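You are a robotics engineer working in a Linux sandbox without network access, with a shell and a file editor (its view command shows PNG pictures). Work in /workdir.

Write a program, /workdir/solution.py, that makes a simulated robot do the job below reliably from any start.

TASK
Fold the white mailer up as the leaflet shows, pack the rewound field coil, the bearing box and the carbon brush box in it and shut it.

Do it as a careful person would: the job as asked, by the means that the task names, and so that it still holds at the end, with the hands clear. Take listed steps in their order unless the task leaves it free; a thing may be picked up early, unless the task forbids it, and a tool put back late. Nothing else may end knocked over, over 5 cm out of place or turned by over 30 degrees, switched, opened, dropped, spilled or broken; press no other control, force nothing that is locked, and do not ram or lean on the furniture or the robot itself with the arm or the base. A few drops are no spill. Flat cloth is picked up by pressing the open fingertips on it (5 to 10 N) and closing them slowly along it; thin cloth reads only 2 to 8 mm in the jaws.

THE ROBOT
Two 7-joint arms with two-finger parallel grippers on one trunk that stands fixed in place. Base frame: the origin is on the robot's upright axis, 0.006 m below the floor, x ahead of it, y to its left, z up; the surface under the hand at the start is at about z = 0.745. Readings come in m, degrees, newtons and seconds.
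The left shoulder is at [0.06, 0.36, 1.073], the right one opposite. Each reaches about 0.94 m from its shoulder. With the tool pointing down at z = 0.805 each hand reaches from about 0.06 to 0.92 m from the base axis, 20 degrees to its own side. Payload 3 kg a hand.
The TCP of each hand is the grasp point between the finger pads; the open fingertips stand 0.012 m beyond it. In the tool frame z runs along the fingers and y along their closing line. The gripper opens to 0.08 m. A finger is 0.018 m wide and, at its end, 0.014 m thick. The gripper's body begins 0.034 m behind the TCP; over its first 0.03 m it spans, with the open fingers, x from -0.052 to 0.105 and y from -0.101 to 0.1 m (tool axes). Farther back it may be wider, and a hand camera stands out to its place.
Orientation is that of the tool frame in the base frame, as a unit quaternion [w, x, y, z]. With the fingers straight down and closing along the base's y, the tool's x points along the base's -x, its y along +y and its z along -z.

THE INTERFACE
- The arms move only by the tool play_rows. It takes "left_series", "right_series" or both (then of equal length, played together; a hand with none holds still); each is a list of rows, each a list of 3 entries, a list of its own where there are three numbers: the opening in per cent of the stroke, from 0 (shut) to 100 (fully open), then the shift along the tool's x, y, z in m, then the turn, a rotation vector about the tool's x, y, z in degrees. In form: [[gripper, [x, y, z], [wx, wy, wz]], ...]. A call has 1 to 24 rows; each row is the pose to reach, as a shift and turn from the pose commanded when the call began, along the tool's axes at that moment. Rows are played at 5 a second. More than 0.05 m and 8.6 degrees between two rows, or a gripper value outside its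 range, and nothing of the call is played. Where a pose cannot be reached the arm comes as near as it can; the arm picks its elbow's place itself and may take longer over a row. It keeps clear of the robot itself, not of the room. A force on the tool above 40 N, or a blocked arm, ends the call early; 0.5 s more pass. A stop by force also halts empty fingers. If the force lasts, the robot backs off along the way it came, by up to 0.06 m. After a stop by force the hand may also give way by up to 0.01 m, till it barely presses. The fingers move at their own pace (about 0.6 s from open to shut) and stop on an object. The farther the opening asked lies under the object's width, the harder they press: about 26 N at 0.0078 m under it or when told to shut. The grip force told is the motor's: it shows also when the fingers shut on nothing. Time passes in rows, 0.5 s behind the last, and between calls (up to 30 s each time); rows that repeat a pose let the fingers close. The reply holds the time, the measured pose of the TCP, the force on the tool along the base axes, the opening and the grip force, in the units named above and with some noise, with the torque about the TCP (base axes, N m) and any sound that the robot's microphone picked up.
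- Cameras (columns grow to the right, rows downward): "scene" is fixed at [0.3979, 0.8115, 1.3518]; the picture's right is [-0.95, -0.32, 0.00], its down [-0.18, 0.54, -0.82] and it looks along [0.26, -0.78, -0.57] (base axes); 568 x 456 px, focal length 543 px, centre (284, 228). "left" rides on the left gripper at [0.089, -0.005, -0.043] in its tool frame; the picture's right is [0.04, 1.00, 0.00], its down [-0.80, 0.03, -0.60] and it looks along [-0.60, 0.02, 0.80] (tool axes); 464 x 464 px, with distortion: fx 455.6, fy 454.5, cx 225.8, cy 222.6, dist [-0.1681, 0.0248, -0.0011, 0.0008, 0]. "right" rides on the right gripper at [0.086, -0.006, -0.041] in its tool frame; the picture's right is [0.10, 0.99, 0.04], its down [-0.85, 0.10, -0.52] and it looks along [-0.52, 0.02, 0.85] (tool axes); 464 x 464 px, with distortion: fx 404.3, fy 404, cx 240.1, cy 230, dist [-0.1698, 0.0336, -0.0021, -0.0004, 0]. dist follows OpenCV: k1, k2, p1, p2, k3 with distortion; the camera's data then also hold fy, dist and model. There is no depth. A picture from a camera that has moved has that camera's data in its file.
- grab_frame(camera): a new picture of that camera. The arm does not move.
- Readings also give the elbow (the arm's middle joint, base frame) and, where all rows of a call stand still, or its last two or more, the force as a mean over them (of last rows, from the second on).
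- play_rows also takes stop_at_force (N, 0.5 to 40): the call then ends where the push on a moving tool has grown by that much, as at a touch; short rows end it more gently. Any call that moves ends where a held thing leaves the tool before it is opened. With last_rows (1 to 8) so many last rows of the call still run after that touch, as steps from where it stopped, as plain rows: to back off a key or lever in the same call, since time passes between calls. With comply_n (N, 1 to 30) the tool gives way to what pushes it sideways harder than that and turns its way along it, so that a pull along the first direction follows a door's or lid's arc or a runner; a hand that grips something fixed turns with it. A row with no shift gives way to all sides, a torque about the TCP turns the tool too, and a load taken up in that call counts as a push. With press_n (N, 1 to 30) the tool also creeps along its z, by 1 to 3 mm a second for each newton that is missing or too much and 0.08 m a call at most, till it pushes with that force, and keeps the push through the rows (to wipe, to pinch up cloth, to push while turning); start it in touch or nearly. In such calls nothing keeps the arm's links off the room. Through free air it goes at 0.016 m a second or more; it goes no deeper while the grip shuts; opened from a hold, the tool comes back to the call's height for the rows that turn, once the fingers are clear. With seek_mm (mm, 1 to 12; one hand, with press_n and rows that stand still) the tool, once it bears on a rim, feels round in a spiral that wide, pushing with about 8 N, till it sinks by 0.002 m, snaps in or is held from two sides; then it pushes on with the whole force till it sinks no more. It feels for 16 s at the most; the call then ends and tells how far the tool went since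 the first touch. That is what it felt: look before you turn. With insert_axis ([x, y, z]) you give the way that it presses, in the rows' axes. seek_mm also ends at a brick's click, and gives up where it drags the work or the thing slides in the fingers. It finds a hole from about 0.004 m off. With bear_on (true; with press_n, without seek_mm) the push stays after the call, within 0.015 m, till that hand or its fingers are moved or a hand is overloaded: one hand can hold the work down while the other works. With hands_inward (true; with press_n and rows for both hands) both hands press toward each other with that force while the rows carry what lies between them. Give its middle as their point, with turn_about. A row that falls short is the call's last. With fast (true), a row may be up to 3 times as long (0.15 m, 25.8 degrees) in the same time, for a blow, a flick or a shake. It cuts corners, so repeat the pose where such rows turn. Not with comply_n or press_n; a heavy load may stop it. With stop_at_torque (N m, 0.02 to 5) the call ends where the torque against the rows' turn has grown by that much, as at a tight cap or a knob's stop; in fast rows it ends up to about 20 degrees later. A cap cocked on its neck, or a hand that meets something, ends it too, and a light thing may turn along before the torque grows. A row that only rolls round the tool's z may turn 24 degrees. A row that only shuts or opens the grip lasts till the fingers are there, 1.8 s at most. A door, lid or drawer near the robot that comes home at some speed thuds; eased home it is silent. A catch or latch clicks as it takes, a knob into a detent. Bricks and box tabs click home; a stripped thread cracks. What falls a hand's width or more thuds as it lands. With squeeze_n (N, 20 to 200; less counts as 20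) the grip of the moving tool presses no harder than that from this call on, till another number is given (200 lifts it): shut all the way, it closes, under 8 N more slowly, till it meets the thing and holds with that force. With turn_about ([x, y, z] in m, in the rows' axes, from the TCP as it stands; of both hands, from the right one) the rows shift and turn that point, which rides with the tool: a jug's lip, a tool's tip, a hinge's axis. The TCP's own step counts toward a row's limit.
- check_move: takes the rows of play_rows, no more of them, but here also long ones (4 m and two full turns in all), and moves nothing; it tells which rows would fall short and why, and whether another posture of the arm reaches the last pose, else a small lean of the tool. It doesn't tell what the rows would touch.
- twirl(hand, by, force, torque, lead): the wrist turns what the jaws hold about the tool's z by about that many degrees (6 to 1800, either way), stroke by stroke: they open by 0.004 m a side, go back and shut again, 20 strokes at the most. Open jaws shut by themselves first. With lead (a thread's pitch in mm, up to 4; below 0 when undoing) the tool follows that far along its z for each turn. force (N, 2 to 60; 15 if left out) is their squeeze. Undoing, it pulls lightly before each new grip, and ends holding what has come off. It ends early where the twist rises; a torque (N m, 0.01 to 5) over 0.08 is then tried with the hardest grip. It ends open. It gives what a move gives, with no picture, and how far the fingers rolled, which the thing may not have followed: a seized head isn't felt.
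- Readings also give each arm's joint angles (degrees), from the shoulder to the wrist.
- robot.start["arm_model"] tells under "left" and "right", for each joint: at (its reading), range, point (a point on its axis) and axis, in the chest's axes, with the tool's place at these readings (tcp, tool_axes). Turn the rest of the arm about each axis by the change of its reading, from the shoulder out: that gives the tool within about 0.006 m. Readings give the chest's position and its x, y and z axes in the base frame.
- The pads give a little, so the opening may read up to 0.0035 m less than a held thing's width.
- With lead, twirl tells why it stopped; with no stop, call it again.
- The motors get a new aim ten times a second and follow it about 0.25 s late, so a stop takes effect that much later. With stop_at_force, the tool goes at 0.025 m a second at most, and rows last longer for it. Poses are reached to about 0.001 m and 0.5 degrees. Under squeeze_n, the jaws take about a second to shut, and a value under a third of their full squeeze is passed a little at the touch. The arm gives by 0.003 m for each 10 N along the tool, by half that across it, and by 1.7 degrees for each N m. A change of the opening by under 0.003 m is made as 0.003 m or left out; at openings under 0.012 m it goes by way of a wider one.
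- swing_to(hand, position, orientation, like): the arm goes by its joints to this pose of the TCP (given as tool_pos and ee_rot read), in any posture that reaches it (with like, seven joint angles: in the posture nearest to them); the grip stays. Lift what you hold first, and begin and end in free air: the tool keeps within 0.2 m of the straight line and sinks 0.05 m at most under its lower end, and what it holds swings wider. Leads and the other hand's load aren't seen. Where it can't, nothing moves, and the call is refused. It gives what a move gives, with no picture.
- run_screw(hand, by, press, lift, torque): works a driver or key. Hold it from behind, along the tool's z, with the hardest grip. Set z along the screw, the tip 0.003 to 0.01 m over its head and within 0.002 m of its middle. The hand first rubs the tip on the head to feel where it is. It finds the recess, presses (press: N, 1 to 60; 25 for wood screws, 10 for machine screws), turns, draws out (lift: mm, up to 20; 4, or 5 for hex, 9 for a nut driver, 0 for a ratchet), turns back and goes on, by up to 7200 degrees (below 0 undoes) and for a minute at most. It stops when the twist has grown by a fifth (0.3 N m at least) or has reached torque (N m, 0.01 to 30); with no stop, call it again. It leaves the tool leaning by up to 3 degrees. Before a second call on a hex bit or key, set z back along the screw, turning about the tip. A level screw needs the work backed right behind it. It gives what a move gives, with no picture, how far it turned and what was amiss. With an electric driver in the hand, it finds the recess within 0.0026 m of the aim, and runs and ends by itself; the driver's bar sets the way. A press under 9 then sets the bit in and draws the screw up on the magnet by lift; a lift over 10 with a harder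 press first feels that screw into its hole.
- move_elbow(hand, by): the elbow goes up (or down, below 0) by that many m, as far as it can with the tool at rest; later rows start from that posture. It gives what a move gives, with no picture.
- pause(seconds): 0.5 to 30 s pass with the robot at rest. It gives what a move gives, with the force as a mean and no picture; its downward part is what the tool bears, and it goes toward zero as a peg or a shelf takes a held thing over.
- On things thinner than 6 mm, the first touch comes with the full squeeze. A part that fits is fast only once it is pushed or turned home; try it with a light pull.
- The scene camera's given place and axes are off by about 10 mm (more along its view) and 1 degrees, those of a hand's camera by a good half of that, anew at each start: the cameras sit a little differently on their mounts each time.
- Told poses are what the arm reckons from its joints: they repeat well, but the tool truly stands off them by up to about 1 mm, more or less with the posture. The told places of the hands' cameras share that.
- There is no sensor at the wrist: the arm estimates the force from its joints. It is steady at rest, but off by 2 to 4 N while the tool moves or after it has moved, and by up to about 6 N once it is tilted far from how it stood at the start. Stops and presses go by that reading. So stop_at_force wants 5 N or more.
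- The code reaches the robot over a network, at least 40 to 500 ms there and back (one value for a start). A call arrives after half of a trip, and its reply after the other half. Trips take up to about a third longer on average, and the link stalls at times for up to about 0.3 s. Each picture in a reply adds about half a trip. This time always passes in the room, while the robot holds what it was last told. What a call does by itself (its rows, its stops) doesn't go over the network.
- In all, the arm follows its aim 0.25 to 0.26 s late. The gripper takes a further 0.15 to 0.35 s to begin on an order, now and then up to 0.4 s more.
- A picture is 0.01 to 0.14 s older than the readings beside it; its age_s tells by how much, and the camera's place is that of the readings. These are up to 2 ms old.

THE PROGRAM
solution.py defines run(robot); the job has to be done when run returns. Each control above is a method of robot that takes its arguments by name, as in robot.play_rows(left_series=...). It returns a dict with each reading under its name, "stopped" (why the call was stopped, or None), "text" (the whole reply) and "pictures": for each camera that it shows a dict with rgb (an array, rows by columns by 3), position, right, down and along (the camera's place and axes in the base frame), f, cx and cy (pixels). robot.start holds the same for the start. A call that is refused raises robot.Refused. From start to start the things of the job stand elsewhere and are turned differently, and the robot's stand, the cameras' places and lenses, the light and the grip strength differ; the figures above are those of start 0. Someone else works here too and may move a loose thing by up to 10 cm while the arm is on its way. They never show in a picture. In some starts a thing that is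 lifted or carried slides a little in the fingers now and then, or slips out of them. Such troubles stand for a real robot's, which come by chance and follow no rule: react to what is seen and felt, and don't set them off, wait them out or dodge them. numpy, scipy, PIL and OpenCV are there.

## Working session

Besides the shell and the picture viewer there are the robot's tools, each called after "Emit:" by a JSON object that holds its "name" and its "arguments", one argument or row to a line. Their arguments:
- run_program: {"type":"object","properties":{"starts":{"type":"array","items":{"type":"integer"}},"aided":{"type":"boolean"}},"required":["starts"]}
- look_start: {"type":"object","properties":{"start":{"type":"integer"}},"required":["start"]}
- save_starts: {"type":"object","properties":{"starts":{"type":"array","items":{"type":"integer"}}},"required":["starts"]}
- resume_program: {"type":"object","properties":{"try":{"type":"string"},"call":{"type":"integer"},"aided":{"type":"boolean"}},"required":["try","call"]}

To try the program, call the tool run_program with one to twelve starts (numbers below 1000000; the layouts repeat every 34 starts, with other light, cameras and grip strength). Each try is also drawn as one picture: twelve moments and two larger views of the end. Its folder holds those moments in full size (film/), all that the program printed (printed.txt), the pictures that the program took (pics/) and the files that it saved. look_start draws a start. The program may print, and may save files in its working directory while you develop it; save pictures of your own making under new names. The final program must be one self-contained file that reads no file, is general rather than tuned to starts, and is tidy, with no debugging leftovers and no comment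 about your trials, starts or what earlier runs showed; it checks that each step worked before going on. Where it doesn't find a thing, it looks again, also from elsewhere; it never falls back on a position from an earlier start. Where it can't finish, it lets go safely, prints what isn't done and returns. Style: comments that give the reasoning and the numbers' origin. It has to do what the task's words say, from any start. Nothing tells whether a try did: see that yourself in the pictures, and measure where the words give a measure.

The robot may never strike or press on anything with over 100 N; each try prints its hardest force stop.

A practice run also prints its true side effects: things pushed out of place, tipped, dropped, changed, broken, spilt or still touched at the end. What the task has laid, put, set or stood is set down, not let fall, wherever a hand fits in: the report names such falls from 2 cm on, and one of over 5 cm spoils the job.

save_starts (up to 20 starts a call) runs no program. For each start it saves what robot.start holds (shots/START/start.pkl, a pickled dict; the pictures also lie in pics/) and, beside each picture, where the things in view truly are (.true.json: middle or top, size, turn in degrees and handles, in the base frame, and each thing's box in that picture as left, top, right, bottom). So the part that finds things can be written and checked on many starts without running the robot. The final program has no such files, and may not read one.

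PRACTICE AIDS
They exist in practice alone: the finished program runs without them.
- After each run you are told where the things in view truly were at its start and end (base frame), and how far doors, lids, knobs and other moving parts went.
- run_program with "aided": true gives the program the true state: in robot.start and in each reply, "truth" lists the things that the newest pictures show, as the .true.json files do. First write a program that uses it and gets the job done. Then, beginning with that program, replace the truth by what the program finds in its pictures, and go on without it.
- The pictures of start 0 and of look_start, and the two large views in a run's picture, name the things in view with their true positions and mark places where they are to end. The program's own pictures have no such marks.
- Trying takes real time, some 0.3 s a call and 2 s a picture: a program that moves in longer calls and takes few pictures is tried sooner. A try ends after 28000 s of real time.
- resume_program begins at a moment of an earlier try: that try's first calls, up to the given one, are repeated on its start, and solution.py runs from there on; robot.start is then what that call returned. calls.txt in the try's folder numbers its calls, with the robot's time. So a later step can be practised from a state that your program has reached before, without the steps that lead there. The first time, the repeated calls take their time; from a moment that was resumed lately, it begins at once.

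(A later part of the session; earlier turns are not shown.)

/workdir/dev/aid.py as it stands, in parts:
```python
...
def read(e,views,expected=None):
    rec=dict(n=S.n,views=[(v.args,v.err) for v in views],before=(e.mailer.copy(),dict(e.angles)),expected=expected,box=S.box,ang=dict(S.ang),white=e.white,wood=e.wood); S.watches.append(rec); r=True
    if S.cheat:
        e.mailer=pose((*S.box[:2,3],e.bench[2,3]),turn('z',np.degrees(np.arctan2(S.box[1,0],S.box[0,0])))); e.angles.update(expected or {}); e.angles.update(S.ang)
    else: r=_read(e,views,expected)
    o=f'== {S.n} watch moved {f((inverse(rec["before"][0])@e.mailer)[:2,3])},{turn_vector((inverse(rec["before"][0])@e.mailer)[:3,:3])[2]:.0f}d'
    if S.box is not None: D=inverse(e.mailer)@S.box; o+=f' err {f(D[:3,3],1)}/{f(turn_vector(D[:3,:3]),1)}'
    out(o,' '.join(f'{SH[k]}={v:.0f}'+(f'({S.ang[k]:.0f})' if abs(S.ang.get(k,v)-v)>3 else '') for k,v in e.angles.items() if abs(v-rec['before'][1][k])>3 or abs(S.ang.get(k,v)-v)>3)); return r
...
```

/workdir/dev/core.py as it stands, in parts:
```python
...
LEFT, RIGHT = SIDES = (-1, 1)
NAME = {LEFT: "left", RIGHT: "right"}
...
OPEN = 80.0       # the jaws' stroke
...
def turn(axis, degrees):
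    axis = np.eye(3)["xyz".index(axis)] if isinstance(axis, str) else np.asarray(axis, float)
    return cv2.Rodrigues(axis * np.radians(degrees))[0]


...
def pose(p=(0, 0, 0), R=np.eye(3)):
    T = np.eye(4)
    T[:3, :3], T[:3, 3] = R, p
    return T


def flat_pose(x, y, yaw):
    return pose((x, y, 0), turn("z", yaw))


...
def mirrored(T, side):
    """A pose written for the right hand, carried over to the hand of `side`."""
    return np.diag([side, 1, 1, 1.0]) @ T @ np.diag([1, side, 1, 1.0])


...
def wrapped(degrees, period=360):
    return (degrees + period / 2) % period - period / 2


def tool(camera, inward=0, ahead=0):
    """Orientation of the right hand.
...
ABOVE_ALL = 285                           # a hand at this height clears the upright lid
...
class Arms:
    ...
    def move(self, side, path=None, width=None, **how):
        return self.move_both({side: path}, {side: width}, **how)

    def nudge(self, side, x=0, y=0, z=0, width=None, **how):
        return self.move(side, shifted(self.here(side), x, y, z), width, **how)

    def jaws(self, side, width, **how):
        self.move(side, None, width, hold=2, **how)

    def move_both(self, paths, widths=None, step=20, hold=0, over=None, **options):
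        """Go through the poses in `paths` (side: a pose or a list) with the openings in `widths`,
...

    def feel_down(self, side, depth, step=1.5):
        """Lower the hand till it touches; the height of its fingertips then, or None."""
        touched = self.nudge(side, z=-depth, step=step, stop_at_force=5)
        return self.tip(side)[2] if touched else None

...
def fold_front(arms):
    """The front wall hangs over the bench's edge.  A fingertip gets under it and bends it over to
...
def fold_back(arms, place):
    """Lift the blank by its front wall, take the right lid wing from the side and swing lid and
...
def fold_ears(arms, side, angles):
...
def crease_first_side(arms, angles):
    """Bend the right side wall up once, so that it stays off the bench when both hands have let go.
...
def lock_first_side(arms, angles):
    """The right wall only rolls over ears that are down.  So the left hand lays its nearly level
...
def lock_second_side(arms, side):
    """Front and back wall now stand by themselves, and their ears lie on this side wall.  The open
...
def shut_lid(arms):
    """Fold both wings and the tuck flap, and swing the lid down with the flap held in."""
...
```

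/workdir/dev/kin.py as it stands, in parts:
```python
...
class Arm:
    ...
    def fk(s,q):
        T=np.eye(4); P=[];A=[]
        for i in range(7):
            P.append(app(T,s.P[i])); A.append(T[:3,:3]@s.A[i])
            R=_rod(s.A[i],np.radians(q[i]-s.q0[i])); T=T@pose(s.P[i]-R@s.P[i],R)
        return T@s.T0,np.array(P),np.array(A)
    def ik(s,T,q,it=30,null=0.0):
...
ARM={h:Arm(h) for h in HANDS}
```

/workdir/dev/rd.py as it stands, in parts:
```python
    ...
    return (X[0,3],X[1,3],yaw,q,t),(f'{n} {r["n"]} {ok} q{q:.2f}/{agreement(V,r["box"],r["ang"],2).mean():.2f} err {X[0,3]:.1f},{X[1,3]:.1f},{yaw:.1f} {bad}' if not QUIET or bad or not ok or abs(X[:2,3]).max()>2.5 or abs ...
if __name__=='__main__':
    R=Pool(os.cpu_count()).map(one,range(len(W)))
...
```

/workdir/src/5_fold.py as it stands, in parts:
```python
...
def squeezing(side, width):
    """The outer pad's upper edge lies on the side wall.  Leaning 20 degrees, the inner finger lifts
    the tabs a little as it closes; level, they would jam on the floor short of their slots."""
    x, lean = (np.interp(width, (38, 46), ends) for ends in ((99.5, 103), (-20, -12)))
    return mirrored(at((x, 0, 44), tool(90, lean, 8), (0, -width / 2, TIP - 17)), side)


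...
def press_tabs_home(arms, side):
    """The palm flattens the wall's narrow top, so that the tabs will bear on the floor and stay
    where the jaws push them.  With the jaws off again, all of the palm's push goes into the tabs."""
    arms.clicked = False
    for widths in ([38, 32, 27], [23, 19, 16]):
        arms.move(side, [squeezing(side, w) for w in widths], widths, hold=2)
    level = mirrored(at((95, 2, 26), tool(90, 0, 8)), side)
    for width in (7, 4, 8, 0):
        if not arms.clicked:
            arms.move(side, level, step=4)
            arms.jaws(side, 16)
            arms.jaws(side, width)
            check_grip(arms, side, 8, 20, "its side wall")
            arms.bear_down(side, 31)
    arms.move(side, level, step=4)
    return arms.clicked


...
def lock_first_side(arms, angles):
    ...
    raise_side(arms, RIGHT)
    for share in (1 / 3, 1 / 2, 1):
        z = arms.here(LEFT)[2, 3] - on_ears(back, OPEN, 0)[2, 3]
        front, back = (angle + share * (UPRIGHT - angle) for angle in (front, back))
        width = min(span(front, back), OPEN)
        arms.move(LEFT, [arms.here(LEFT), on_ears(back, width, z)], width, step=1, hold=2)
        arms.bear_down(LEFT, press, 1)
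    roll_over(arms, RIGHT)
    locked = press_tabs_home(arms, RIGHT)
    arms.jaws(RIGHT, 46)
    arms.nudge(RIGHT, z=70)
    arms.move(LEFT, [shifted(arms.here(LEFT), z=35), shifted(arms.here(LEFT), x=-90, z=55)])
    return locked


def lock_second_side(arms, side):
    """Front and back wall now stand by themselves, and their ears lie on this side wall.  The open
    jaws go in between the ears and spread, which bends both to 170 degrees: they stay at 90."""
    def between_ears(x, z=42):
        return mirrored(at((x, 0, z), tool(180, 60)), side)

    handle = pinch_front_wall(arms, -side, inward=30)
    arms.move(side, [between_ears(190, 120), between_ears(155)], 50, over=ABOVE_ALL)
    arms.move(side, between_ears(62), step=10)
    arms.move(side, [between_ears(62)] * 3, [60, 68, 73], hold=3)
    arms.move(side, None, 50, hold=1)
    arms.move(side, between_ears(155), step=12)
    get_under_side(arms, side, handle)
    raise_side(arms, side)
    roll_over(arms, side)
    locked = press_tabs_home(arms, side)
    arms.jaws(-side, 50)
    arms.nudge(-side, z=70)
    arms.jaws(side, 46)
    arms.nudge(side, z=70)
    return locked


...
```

```bash
cd /workdir
python3 - <<'E'
p='src/5_fold.py'; s=open(p).read()
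s=s.replace("((99.5, 103), (-20, -12))","((99.5, 103), (-20, -8))")
s=s.replace('''    arms.move(side, level, step=4)
    return arms.clicked
''','''    arms.jaws(side, 46)
    arms.nudge(side, z=70)
''')
s=s.replace('''    locked = press_tabs_home(arms, RIGHT)
    arms.jaws(RIGHT, 46)
    arms.nudge(RIGHT, z=70)
''','''    press_tabs_home(arms, RIGHT)
''').replace('''x=-90, z=55)])
    return locked
''','''x=-90, z=55)])
''')
s=s.replace('''    locked = press_tabs_home(arms, side)
    arms.jaws(-side, 50)
    arms.nudge(-side, z=70)
    arms.jaws(side, 46)
    arms.nudge(side, z=70)
    return locked''','''    arms.jaws(-side, 50)
    arms.move(-side, handle @ pose((0, 0, -130)))
    press_tabs_home(arms, side)''')
open(p,'w').write(s)
E
./build; grep -n "locked" src/5_fold.py; cat dev/kin.py; awk '{k=($1 ~ /^[0-9]+$/)?$1:$2; if (k+0>=98 && k+0<=112) print}' runs/057_start1/out.txt | cut -c1-250
```

```text
from lib import *
AM=pickle.load(open('/workdir/shots/0/start.pkl','rb'))['arm_model']
CH=np.array([0,0,1073.])
def _rod(a,t):
    K=np.array([[0,-a[2],a[1]],[a[2],0,-a[0]],[-a[1],a[0],0]]); return np.eye(3)+np.sin(t)*K+(1-np.cos(t))*K@K
class Arm:
    def __init__(s,h):
        m=AM[h]; s.q0=np.array(m['at']); s.lim=np.array(m['range']); s.P=np.array(m['point'])*1000+CH; s.A=np.array([unit(a) for a in m['axis']])
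        ax=np.array(m['tool_axes']); s.T0=pose(np.array(m['tcp'])*1000+CH,aim(ax[2],ax[0]))
    def fk(s,q):
        T=np.eye(4); P=[];A=[]
        for i in range(7):
            P.append(app(T,s.P[i])); A.append(T[:3,:3]@s.A[i])
            R=_rod(s.A[i],np.radians(q[i]-s.q0[i])); T=T@pose(s.P[i]-R@s.P[i],R)
        return T@s.T0,np.array(P),np.array(A)
    def ik(s,T,q,it=30,null=0.0):
        q=np.array(q,float)
        for k in range(it):
            X,P,A=s.fk(q); e=np.r_[(T[:3,3]-X[:3,3])/1000,.3*np.radians(rotvec(T[:3,:3]@X[:3,:3].T))]
            if np.linalg.norm(e)<1e-5 and k>0: break
            J=np.vstack([np.cross(A,(X[:3,3]-P)/1000).T,.3*A.T]); w=np.ones(7)
            for _ in range(3):
                Jw=J*w; Ji=Jw.T@np.linalg.inv(Jw@Jw.T+1e-5*np.eye(6)); d=np.degrees(Ji@e)*w
                if null and k==0:
                    g=np.clip(s.lim[:,0]+25-q,0,None)-np.clip(q-s.lim[:,1]+25,0,None); d+=w*((np.eye(7)-Ji@Jw)@(g*null))
                bad=((q+d>s.lim[:,1])&(q>=s.lim[:,1]-1e-6))|((q+d<s.lim[:,0])&(q<=s.lim[:,0]+1e-6))
                if not bad.any(): break
                w[bad]=0
            d*=min(1,10/max(1e-9,abs(d).max())); q=np.clip(q+d,s.lim[:,0],s.lim[:,1])
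        return q,np.linalg.norm(e)*1000
    def follow(s,T,q,null=0.0):
        X=s.fk(q)[0]; D=inv(X)@T; n=int(max(np.linalg.norm(D[:3,3])/30,np.linalg.norm(rotvec(D[:3,:3]))/8))+1
        for i in range(n): q,e=s.ik(blend(X,T,(i+1)/n),q,null=null)
        return q,e
ARM={h:Arm(h) for h in HANDS}
98 fold_front:28 L[-51,-119,92 F-1,0,-1 g0.0] F=68
99 fold_front:29 R[46,25,70 F2,-2,1 g79.6] 
100 views_from:77 L[-169,-29,298 F0,2,2 g80.0] R[169,-30,298 F2,1,1 g79.6] 
== 102 watch moved 0,3,0d err 0.0,0.0,-0.5/0.0,0.0,0.0 F=68
104 fold_back:44 R[206,157,151 F-1,1,4 g79.6] box 50,-27,-1/0,0,-2 
105 pinch_front_wall:3 L[-56,-61,41 F-2,0,0 g69.8] 
106 pinch_front_wall:4 L[-56,-61,43 F-2,0,3 g2.7] box 49,-29,-1/0,0,-2 F=90
107 fold_back:47 L[-66,-62,88 F0,1,1 g2.7] box 1,0,57/-5,-17,-1 li=4 lt=4 F=84
108 fold_back:48 R[116,156,70 F2,1,3 g79.6] 
   ! 109 {'right hand out of reach, approached as far as the arm can': 'row 8 (row 8: joint 7 at its end (1 is at the shoulder); short by 0.005 m and 2.0 degrees)'} 41,24,-5,134,4,22,-52 10,72,-11,45,69,111,118
109 fold_back:50 L[-56,-61,44 F0,0,6 g2.7] R[115,151,139 F2,1,3 g79.6] box -1,-2,24/22,0,0 B=3 li=1 lt=1 rw=4 F=112
110 let_go:98 L[-57,-61,44 F0,-1,3 g17.9] box 1,10,29/21,-3,-1 F=89
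111 let_go:98 L[-56,-62,111 F-2,0,1 g17.9] box 6,6,68/0,-19,-3 F=76
112 let_go:98 R[115,151,139 F1,1,4 g79.6] 
```

```bash
cd /workdir && cat > dev/fake.py <<'E'
"""offline reach check: plays the fold paths on the arm model"""
import sys,traceback,pickle
import kin,core
from core import *
class Fake(Arms):
    def __init__(s,q,frame):
        s.q={k:np.array(v,float) for k,v in q.items()}; s.frame=frame; s.told={k:kin.ARM[NAME[k]].fk(s.q[k])[0] for k in SIDES}; s.width=dict.fromkeys(SIDES,80.); s.clicked=False; s.rec=[]
    def measured(s,side): return s.told[side]
    def opening(s,side): return s.width[side]
    def force(s,side): return np.zeros(3)
    def bear_down(s,*a): s.clicked=True
    def play(s,rows,options):
        fr=[x for x in traceback.extract_stack() if x.name not in('play','move','move_both','nudge','jaws','feel_down')][-1]
        for side,r in rows.items():
            A=kin.ARM[NAME[side]]
            for T,w in r:
                s.q[side],e=A.ik(T,s.q[side],null=NULL); P=A.fk(s.q[side])[1]
                s.rec.append((fr.name,fr.lineno%100,side,s.q[side],e,min(P[4:,2])-s.frame[2,3])); s.told[side],s.width[side]=T,w
        return False
    def unwind(s):
        for side in SIDES:
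            j=s.q[side]
            if abs(j[2])>30: s.q[side]=kin.ARM[NAME[side]].ik(s.told[side],[wrapped(j[0]+j[2]),0,0,j[3],0,45,j[6]],it=80)[0]
NULL=0.05
core.check_grip=lambda *a:None
def watch(a): a.move_both({s:mirrored(pose((170,-30,310),tool(20,5)),s) for s in SIDES},dict.fromkeys(SIDES,OPEN),over=ABOVE_ALL); a.unwind()
def new(y,yaw,x=0,z=742):
    a=Fake({LEFT:[8,-2,3,126,0,56,11],RIGHT:[18,-4,5,137,0,47,23]},pose((0,0,z),turn('z',-90))@flat_pose(x,y,yaw)); watch(a); a.rec=[]; return a
def report(a,margin=6):
    worst={}
    for n,l,side,q,e,h in a.rec:
        lim=kin.ARM[NAME[side]].lim.copy(); lim[3,0]=27; m=np.minimum(q-lim[:,0],lim[:,1]-q); k=(n,l,side); sc=m.min()-e
        if sc<margin and (k not in worst or sc<worst[k][0]): worst[k]=(sc,f'{n}:{l}{NAME[side][0]} q{m.argmin()+1}={q[m.argmin()]:.0f}'+(f' E{e:.0f}' if e>.5 else ''))
    a.rec=[]; return '; '.join(v[1] for v in worst.values())
ANG={'front':62,'back':52,**{(w+' ear',s):0 for w in('front','back') for s in SIDES}}; ANG2={**{k:69 for k in ANG},'back':50}
def whole(edge,yaw):
    a=new(edge+94,yaw,50); fold_front(a); watch(a); goal=a.frame@pose((-50,36,0)); fold_back(a,goal); watch(a)
    for s in (1,-1): fold_ears(a,s,ANG); watch(a)
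    crease_first_side(a,ANG); watch(a); lock_first_side(a,ANG2); watch(a); lock_second_side(a,LEFT); watch(a); shut_lid(a); watch(a); return a
if __name__=='__main__':
    from multiprocessing import Pool
    def one(c): return c,report(whole(*c))
    with Pool(6) as p:
        for c,r in p.map(one,[(e,y) for e in (280,370,420,460) for y in (-6,6)]): print(c,r)
E
cd dev && time python3 fake.py; cd ..; nproc; grep -h "calibrate" runs/05[0-7]*/out.txt | cut -c1-70 | awk '{print $5}' | tr '\n' ' '
```

```text
(280, -6) fold_front:35l q3=164; fold_front:36l q3=163; fold_ear:91r q4=171; watch:26r q4=172; pinch_front_wall:11r q6=-33; pinch_front_wall:12r q6=-33; get_under_side:21r q6=-33; get_under_side:23r q6=-32; lock_second_side:31r q6=-32; lock_second_side:32r q4=171; shut_lid:0l q6=-31; shut_lid:2l q6=-27
(280, 6) fold_front:35l q3=164; fold_front:36l q3=163; fold_back:66l q4=173; press_down:93l q4=172; fold_ear:91l q4=173; watch:26l q4=172; crease_first_side:71l q3=164
(370, -6) fold_front:32l q7=118; fold_front:34l q7=115; shut_lid:0l q6=-33
(370, 6) fold_front:31l q7=118; fold_front:32l q7=119; fold_front:34l q7=116
(420, -6) fold_back:60r q7=114; fold_back:62r q7=114; shut_lid:0l q6=-32
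(420, 6) fold_back:58r q7=119 E14; fold_back:60r q7=119 E28; fold_back:62r q7=119 E29
(460, -6) fold_back:58r q7=119; fold_back:60r q7=119 E23; fold_back:62r q7=119 E23; shut_lid:96l q4=21 E10; shut_lid:97l q4=6 E20; shut_lid:0l q4=6 E271; shut_lid:2l q4=6 E262; shut_lid:3l q4=6 E212; shut_lid:4l q4=6 E208; watch:26l q4=6 E206
(460, 6) fold_back:56r q4=27 E18; fold_back:58r q7=119 E88; fold_back:60r q7=119 E96; fold_back:62r q7=119 E94
2
-107,731,-173d -108,731,-173d -108,728,-172d -22,561,-88d 36,513,-1d 36,512,-1d 36,511,-1d 36,510,-1d 36,509,-1d 36,508,-1d 36,508,-1d 36,507,-1d 36,507,-1d 36,505,-1d 36,505,-1d 36,504,-1d 36,503,-1d 36,503,-1d -40,562,25d -40,562,25d -45,557,25d 61,513,-1d 64,517,-0d 77,415,25d 77,414,25d 80,417,25d -42,573,-13d -42,573,-13d -44,572,-13d 42,499,-1d 43,500,-1d -108,731,-173d -108,731,-173d -108,728,-172d -22,561,-88d 41,514,3d 41,517,3d -40,562,25d -40,562,25d -44,557,25d 58,512,-5d 62,515,-5d 77,415,25d 77,414,25d 80,417,25d 60,389,-2d 57,386,-2d -42,573,-13d -42,572,-13d -44,572,-13d 44,498,2d 46,500,2d 
real	0m6.325s
user	0m11.958s
sys	0m0.091s
```

```bash
cd /workdir && ls && wc -l src/*.py
```

```text
build
dev
full
last
lf
pics
res
runs
shots
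show
sm
solution.py
src
start0
tmp
  196 src/1_base.py
  144 src/2_arms.py
  326 src/3_sight.py
  114 src/4_move.py
  326 src/5_fold.py
  138 src/6_job.py
 1244 total
```

```bash
cd /workdir && cat src/1_base.py src/2_arms.py
```

```text
"""Fold the white roll-end mailer, pack the three motor spares in it and shut it.

Units are mm, degrees and newtons.  Two frames are used, both with z = 0 on the bench top:
the bench frame (x to the robot's right, y ahead) and the mailer frame (origin in the middle of
the mailer's floor, x along it, y toward the lid).  A `side` is +1 for right and -1 for left and
names a hand as well as the half of the mailer on which that hand works.
"""
import re
from contextlib import suppress

import cv2
import numpy as np
from scipy import ndimage
from scipy.optimize import least_squares
from scipy.spatial.transform import Rotation

LEFT, RIGHT = SIDES = (-1, 1)
NAME = {LEFT: "left", RIGHT: "right"}
TIP = 12.0        # the fingertips stand this far beyond the TCP
OPEN = 80.0       # the jaws' stroke
STIFFNESS = 2.6   # N for each mm that a fingertip is commanded into something rigid


class Setback(Exception):
    """A step did not come out as planned."""


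# ---------------------------------------------------------------- geometry

def turn(axis, degrees):
    axis = np.eye(3)["xyz".index(axis)] if isinstance(axis, str) else np.asarray(axis, float)
    return cv2.Rodrigues(axis * np.radians(degrees))[0]


def turn_vector(R):
    return np.degrees(Rotation.from_matrix(R).as_rotvec())


def pose(p=(0, 0, 0), R=np.eye(3)):
    T = np.eye(4)
    T[:3, :3], T[:3, 3] = R, p
    return T


def flat_pose(x, y, yaw):
    return pose((x, y, 0), turn("z", yaw))


def inverse(T):
    return pose(-T[:3, :3].T @ T[:3, 3], T[:3, :3].T)


def apply(T, points):
    return np.asarray(points, float) @ T[:3, :3].T + T[:3, 3]


def about(point, axis, degrees):
    """The turn about a line through a point."""
    R = turn(axis, degrees)
    return pose(point - R @ point, R)


def shifted(T, x=0, y=0, z=0):
    return pose((x, y, z)) @ T


def mirrored(T, side):
    """A pose written for the right hand, carried over to the hand of `side`."""
    return np.diag([side, 1, 1, 1.0]) @ T @ np.diag([1, side, 1, 1.0])


def cos_sin(degrees):
    return np.array([np.cos(np.radians(degrees)), np.sin(np.radians(degrees))])


def wrapped(degrees, period=360):
    return (degrees + period / 2) % period - period / 2


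def tool(camera, inward=0, ahead=0):
    """Orientation of the right hand.

    With the fingers down, its camera points outward (camera = 0), to the robot (90) or inward
    (180).  Then the fingers are swung inward, and then ahead, by so many degrees.
    """
    return turn("x", ahead) @ turn("y", inward) @ turn("z", -camera) @ np.diag([1.0, -1, -1])


def at(place, R, point=(0, 0, TIP)):
    """The pose with orientation R that brings a point of the tool to a place."""
    return pose(np.asarray(place, float) - R @ point, R)


def tip_corners(width):
    """Outer corners of the fingertips: a finger is 18 wide and 14 thick."""
    return np.array([[x, y, TIP] for x in (-9, 9) for y in (-14 - width / 2, 14 + width / 2)])


def resting(place, R, normal=(0, 0, 1), corners=tip_corners(0)):
    """The pose in which the corners' middle is over `place` and the lowest of them on its plane."""
    middle = corners.mean(0)
    return at(place - np.asarray(normal) * ((corners - middle) @ R.T @ normal).min(), R, middle)


def poking(place, R, normal, corners=tip_corners(0)):
    """The pose in which whichever corner leads toward a surface touches it at `place`."""
    height = corners @ R.T @ normal
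    weight = np.exp((height.min() - height) / 1.5)   # hands over smoothly from corner to corner
    corner = weight @ corners / weight.sum()
    return at(place + np.asarray(normal) * (R @ corner @ normal - height.min()), R, corner)


def blend(A, B, t):
    """A pose between two (base frame).  Lean and twist are blended apart, so that the camera never
    turns through "away from the robot", where the last joint's range ends."""
    upright = np.diag([-1.0, 1, -1])

    def lean_and_twist(R):
        axis = np.array([R[1, 2], -R[0, 2], 0])
        sine = np.linalg.norm(axis)
        lean = axis / max(sine, 1e-12) * np.arctan2(sine, -R[2, 2])
        Q = cv2.Rodrigues(-lean)[0] @ R @ upright
        return np.array([lean[0], lean[1], np.degrees(np.arctan2(Q[1, 0], Q[0, 0]))])

    x, y, twist = (1 - t) * lean_and_twist(A[:3, :3]) + t * lean_and_twist(B[:3, :3])
    R = cv2.Rodrigues(np.array([x, y, 0]))[0] @ turn("z", twist) @ upright
    return pose((1 - t) * A[:3, 3] + t * B[:3, 3], R)


# ---------------------------------------------------------------- the mailer's die cut

CARD = 3.0   # thickness; the creases bend about the card's middle


def die_cut():
    """panel: (parent, a point of its crease, the crease's axis, outline), as measured on the flat
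    blank.  Every crease is at 0 degrees when flat and at 90 in the finished box."""
    def other_half(points):
        return [(-x, y) for x, y in points[::-1]]

    ear = [(94.7, 64.5), (148, 64.5), (151, 67.7), (151, 106.5), (126.5, 120), (94.7, 122)]
    wing = [(87, 126.5), (96, 128), (104, 132), (113, 139), (122, 148.5), (131, 161), (141, 176.6),
            (141, 217.7), (87, 237)]
    tuck = [(83, 244), (83, 279), (81.3, 287.3), (76.6, 294.2), (69.7, 298.9), (61.4, 300.5)]
    panels = {}
    for name, parent, y, half in (("floor", None, 0, [(98, -61.5), (98, 61.5)]),
                                  ("front", "floor", -61.5, [(95, -124), (95, -61.5)]),
                                  ("back", "floor", 61.5, [(95, 61.5), (95, 124)]),
                                  ("lid", "back", 124, [(87, 124), (87, 244)]),
                                  ("tuck", "lid", 244, tuck)):
        panels[name] = (parent, (0, y, CARD / 2), (np.sign(y), 0, 0), np.array(half + other_half(half)))
    for side in SIDES:
        for name, parent, x, outline in (
                ("front ear", "front", 94.7, [(x, -y) for x, y in ear[::-1]]),
                ("back ear", "back", 94.7, ear),
                ("wing", "lid", 87, wing),
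                ("outer", "floor", 98, [(98, -63), (161.5, -63), (161.5, 63), (98, 63)]),
                ("top", ("outer", side), 161.5, [(161.5, -59), (168.3, -59), (168.3, 59), (161.5, 59)]),
                ("inner", ("top", side), 168.3, [(168.3, -59), (228.5, -55.8), (228.5, 55.8), (168.3, 59)])):
            outline = outline if side == RIGHT else other_half(outline)
            panels[name, side] = (parent, (side * x, 0, CARD / 2), (0, -side, 0), np.array(outline))
    return panels


def outward_normals(outline):
    sides = np.roll(outline, -1, axis=0) - outline
    return sides[:, ::-1] * (1, -1) / np.linalg.norm(sides, axis=1, keepdims=True)


def outline_points():
    """Every 8 mm round each flat panel: the panel's number, a point, the way along and the way out."""
    rows = []
    for number, (_, _, _, outline) in enumerate(PANELS.values()):
        for a, b, (x, y) in zip(outline, np.roll(outline, -1, axis=0), outward_normals(outline)):
            count = round(np.linalg.norm(b - a) / 8)
            rows += [(number, (*(a + (b - a) * (i + 0.5) / count), CARD / 2), (-y, x, 0), (x, y, 0))
                     for i in range(count)]
    return [np.array(column) for column in zip(*rows)]


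PANELS = die_cut()
OUTLINE = outline_points()
FRONT_CREASE = np.array(PANELS["front"][1])
LID_CREASE = np.array([0, 61.5, 64.0])   # with the back wall upright
BLANK_MIDDLE = np.array([0, 58.0, 0])    # of the smallest circle (radius 258) round the flat blank


def panel_frames(angles):
    """For each panel, the motion from the flat blank to its place with these crease angles."""
    frames = {"floor": np.eye(4)}
    for name, (parent, point, axis, _) in PANELS.items():
        if parent:
            frames[name] = frames[parent] @ about(np.array(point), axis, angles.get(name, 0))
    return frames


# ---------------------------------------------------------------- moving the arms

ABOVE_ALL = 285                           # a hand at this height clears the upright lid
ASIDE = pose((420, 400, 330), tool(90))   # where an idle hand waits, in the bench frame


class Arms:
    """Plays paths, given in `frame`, and keeps track of what the hands were last told."""

    def __init__(self, robot):
        self.robot = robot
        self.reading = robot.start
        self.frame = np.eye(4)
        self.told = {side: self.measured(side) for side in SIDES}
        self.width = {side: min(self.opening(side), OPEN) for side in SIDES}
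        self.clicked = False

    def measured(self, side):
        w, x, y, z = self.reading[NAME[side] + "_ee_rot"]
        return pose(1000 * np.array(self.reading[NAME[side] + "_tool_pos"]),
                    Rotation.from_quat([x, y, z, w]).as_matrix())

    def opening(self, side):
        return 1000 * self.reading[NAME[side] + "_gripper_width"]

    def force(self, side):
        key = NAME[side] + "_mean force"
        return self.frame[:3, :3].T @ self.reading.get(key, self.reading[NAME[side] + "_wrist_force"])

    def here(self, side):
        return inverse(self.frame) @ self.told[side]

    def tip(self, side):
        """Where the middle between the fingertips really is."""
        return apply(inverse(self.frame) @ self.measured(side), (0, 0, TIP))

    def call(self, control, **arguments):
        try:
            reply = getattr(self.robot, control)(**arguments)
        except self.robot.Refused as refusal:
            raise Setback(f"refused: {refusal}") from None
        if "left_tool_pos" in reply:
            self.reading = reply
        self.clicked |= "click" in str(reply.get("heard", ""))
        return reply

    def move(self, side, path=None, width=None, **how):
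        return self.move_both({side: path}, {side: width}, **how)

    def nudge(self, side, x=0, y=0, z=0, width=None, **how):
        return self.move(side, shifted(self.here(side), x, y, z), width, **how)

    def jaws(self, side, width, **how):
        self.move(side, None, width, hold=2, **how)

    def move_both(self, paths, widths=None, step=20, hold=0, over=None, **options):
        """Go through the poses in `paths` (side: a pose or a list) with the openings in `widths`,
        `step` mm a row at most, and stay for `hold` rows.  With `over`, the way to the first pose
        leads up to that height, across and down.  True if an asked-for touch ended the move."""
        stations = {}
        for side, path in paths.items():
            path = self.here(side) if path is None else path
            path = path if isinstance(path, list) else [path]
            if over:
                path = [shifted(T, z=max(over - T[2, 3], 0)) for T in (self.here(side), path[0])] + path
            width = (widths or {}).get(side)
            if not isinstance(width, list):
                self.width[side] = self.width[side] if width is None else width
                width = [self.width[side]] * len(path)
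            stations[side] = [(self.told[side], self.width[side])]
            stations[side] += [(self.frame @ T, w) for T, w in zip(path, width)]
        rows = {side: [] for side in stations}
        for i in range(max(map(len, stations.values())) - 1):
            legs = {side: (s[min(i, len(s) - 1)], s[min(i + 1, len(s) - 1)]) for side, s in stations.items()}
            count = max(self.rows_needed(a[0], b[0], 40 if over and i < 3 else step) for a, b in legs.values())
            for side, ((A, wa), (B, wb)) in legs.items():
                rows[side] += [(blend(A, B, t), wa + (wb - wa) * t) for t in np.arange(1, count + 1) / count]
        return self.play({side: r + r[-1:] * hold for side, r in rows.items()}, options)

    @staticmethod
    def rows_needed(A, B, step):
        turns = [blend(A, B, t)[:3, :3] for t in np.linspace(0, 1, 5)]
        degrees = 4 * max(np.linalg.norm(turn_vector(a.T @ b)) for a, b in zip(turns, turns[1:]))
        # 8 degrees a row keeps under the limit of 8.6.
        return max(1, int(np.ceil(max(np.linalg.norm(B[:3, 3] - A[:3, 3]) / step, degrees / 8) - 1e-6)))

    def play(self, rows, options):
        while any(rows.values()):
            series = {}
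            for side, r in rows.items():
                steps = [(inverse(self.told[side]) @ T, w) for T, w in r[:24]]
                series[NAME[side] + "_series"] = [
                    [float(np.clip(100 * w / OPEN, 0, 100)), (D[:3, 3] / 1000).tolist(),
                     turn_vector(D[:3, :3]).tolist()] for D, w in steps]
            reply = self.call("play_rows", **series, **options)
            stop = reply["stopped"] or next((key for key in reply if "out of reach" in key), "")
            row = re.search(r"row (\d+)", stop)
            played = int(row.group(1)) if row else 24
            for side, r in rows.items():
                self.told[side], self.width[side] = r[:played][-1]
            rows = {side: r[played:] for side, r in rows.items()}
            if not stop:
                continue
            # After any stop the robot takes both hands' measured poses as the commanded ones.
            meant, self.told = self.told, {side: self.measured(side) for side in SIDES}
            if "held thing left" in stop:
                # Card that gives way between the jaws sets this off too.  Go on, with both hands
                # back at their aims; whoever holds something checks the opening afterwards.
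                remaining = max(map(len, rows.values()))
                for side in SIDES:
                    aim = [(meant[side], self.width[side])]
                    rows[side] = aim + (rows.get(side) or aim * remaining)
            elif "stop_at_force" in options and "as was asked" in stop:
                return True
            else:
                raise Setback(stop)
        return False

    def unwind(self):
        """Over many moves an arm's first and third joint wind up against each other, till it is in
        its own way.  With the hands in free air, this brings the elbows back over the shoulders."""
        for side in SIDES:
            joints = self.reading[NAME[side] + "_joint angles"]
            if abs(joints[2]) > 30:
                x, y, z, w = Rotation.from_matrix(self.told[side][:3, :3]).as_quat().tolist()
                like = [wrapped(joints[0] + joints[2]), 0, 0, joints[3], 0, 45, joints[6]]
                with suppress(Setback):
                    self.call("swing_to", hand=NAME[side], position=(self.told[side][:3, 3] / 1000).tolist(),
                              orientation=[w, x, y, z], like=[float(angle) for angle in like])
                    self.told = {side: self.measured(side) for side in SIDES}

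    def feel_down(self, side, depth, step=1.5):
        """Lower the hand till it touches; the height of its fingertips then, or None."""
        touched = self.nudge(side, z=-depth, step=step, stop_at_force=5)
        return self.tip(side)[2] if touched else None

    def bear_down(self, side, newtons, steps=8):
        """Shift the hand up or down, 3 mm a step at most, till it reads this upward force."""
        for _ in range(steps):
            missing = newtons - self.force(side)[2]
            if abs(missing) > 2:
                self.nudge(side, z=-np.clip(missing / STIFFNESS, -3, 3), hold=2)
```

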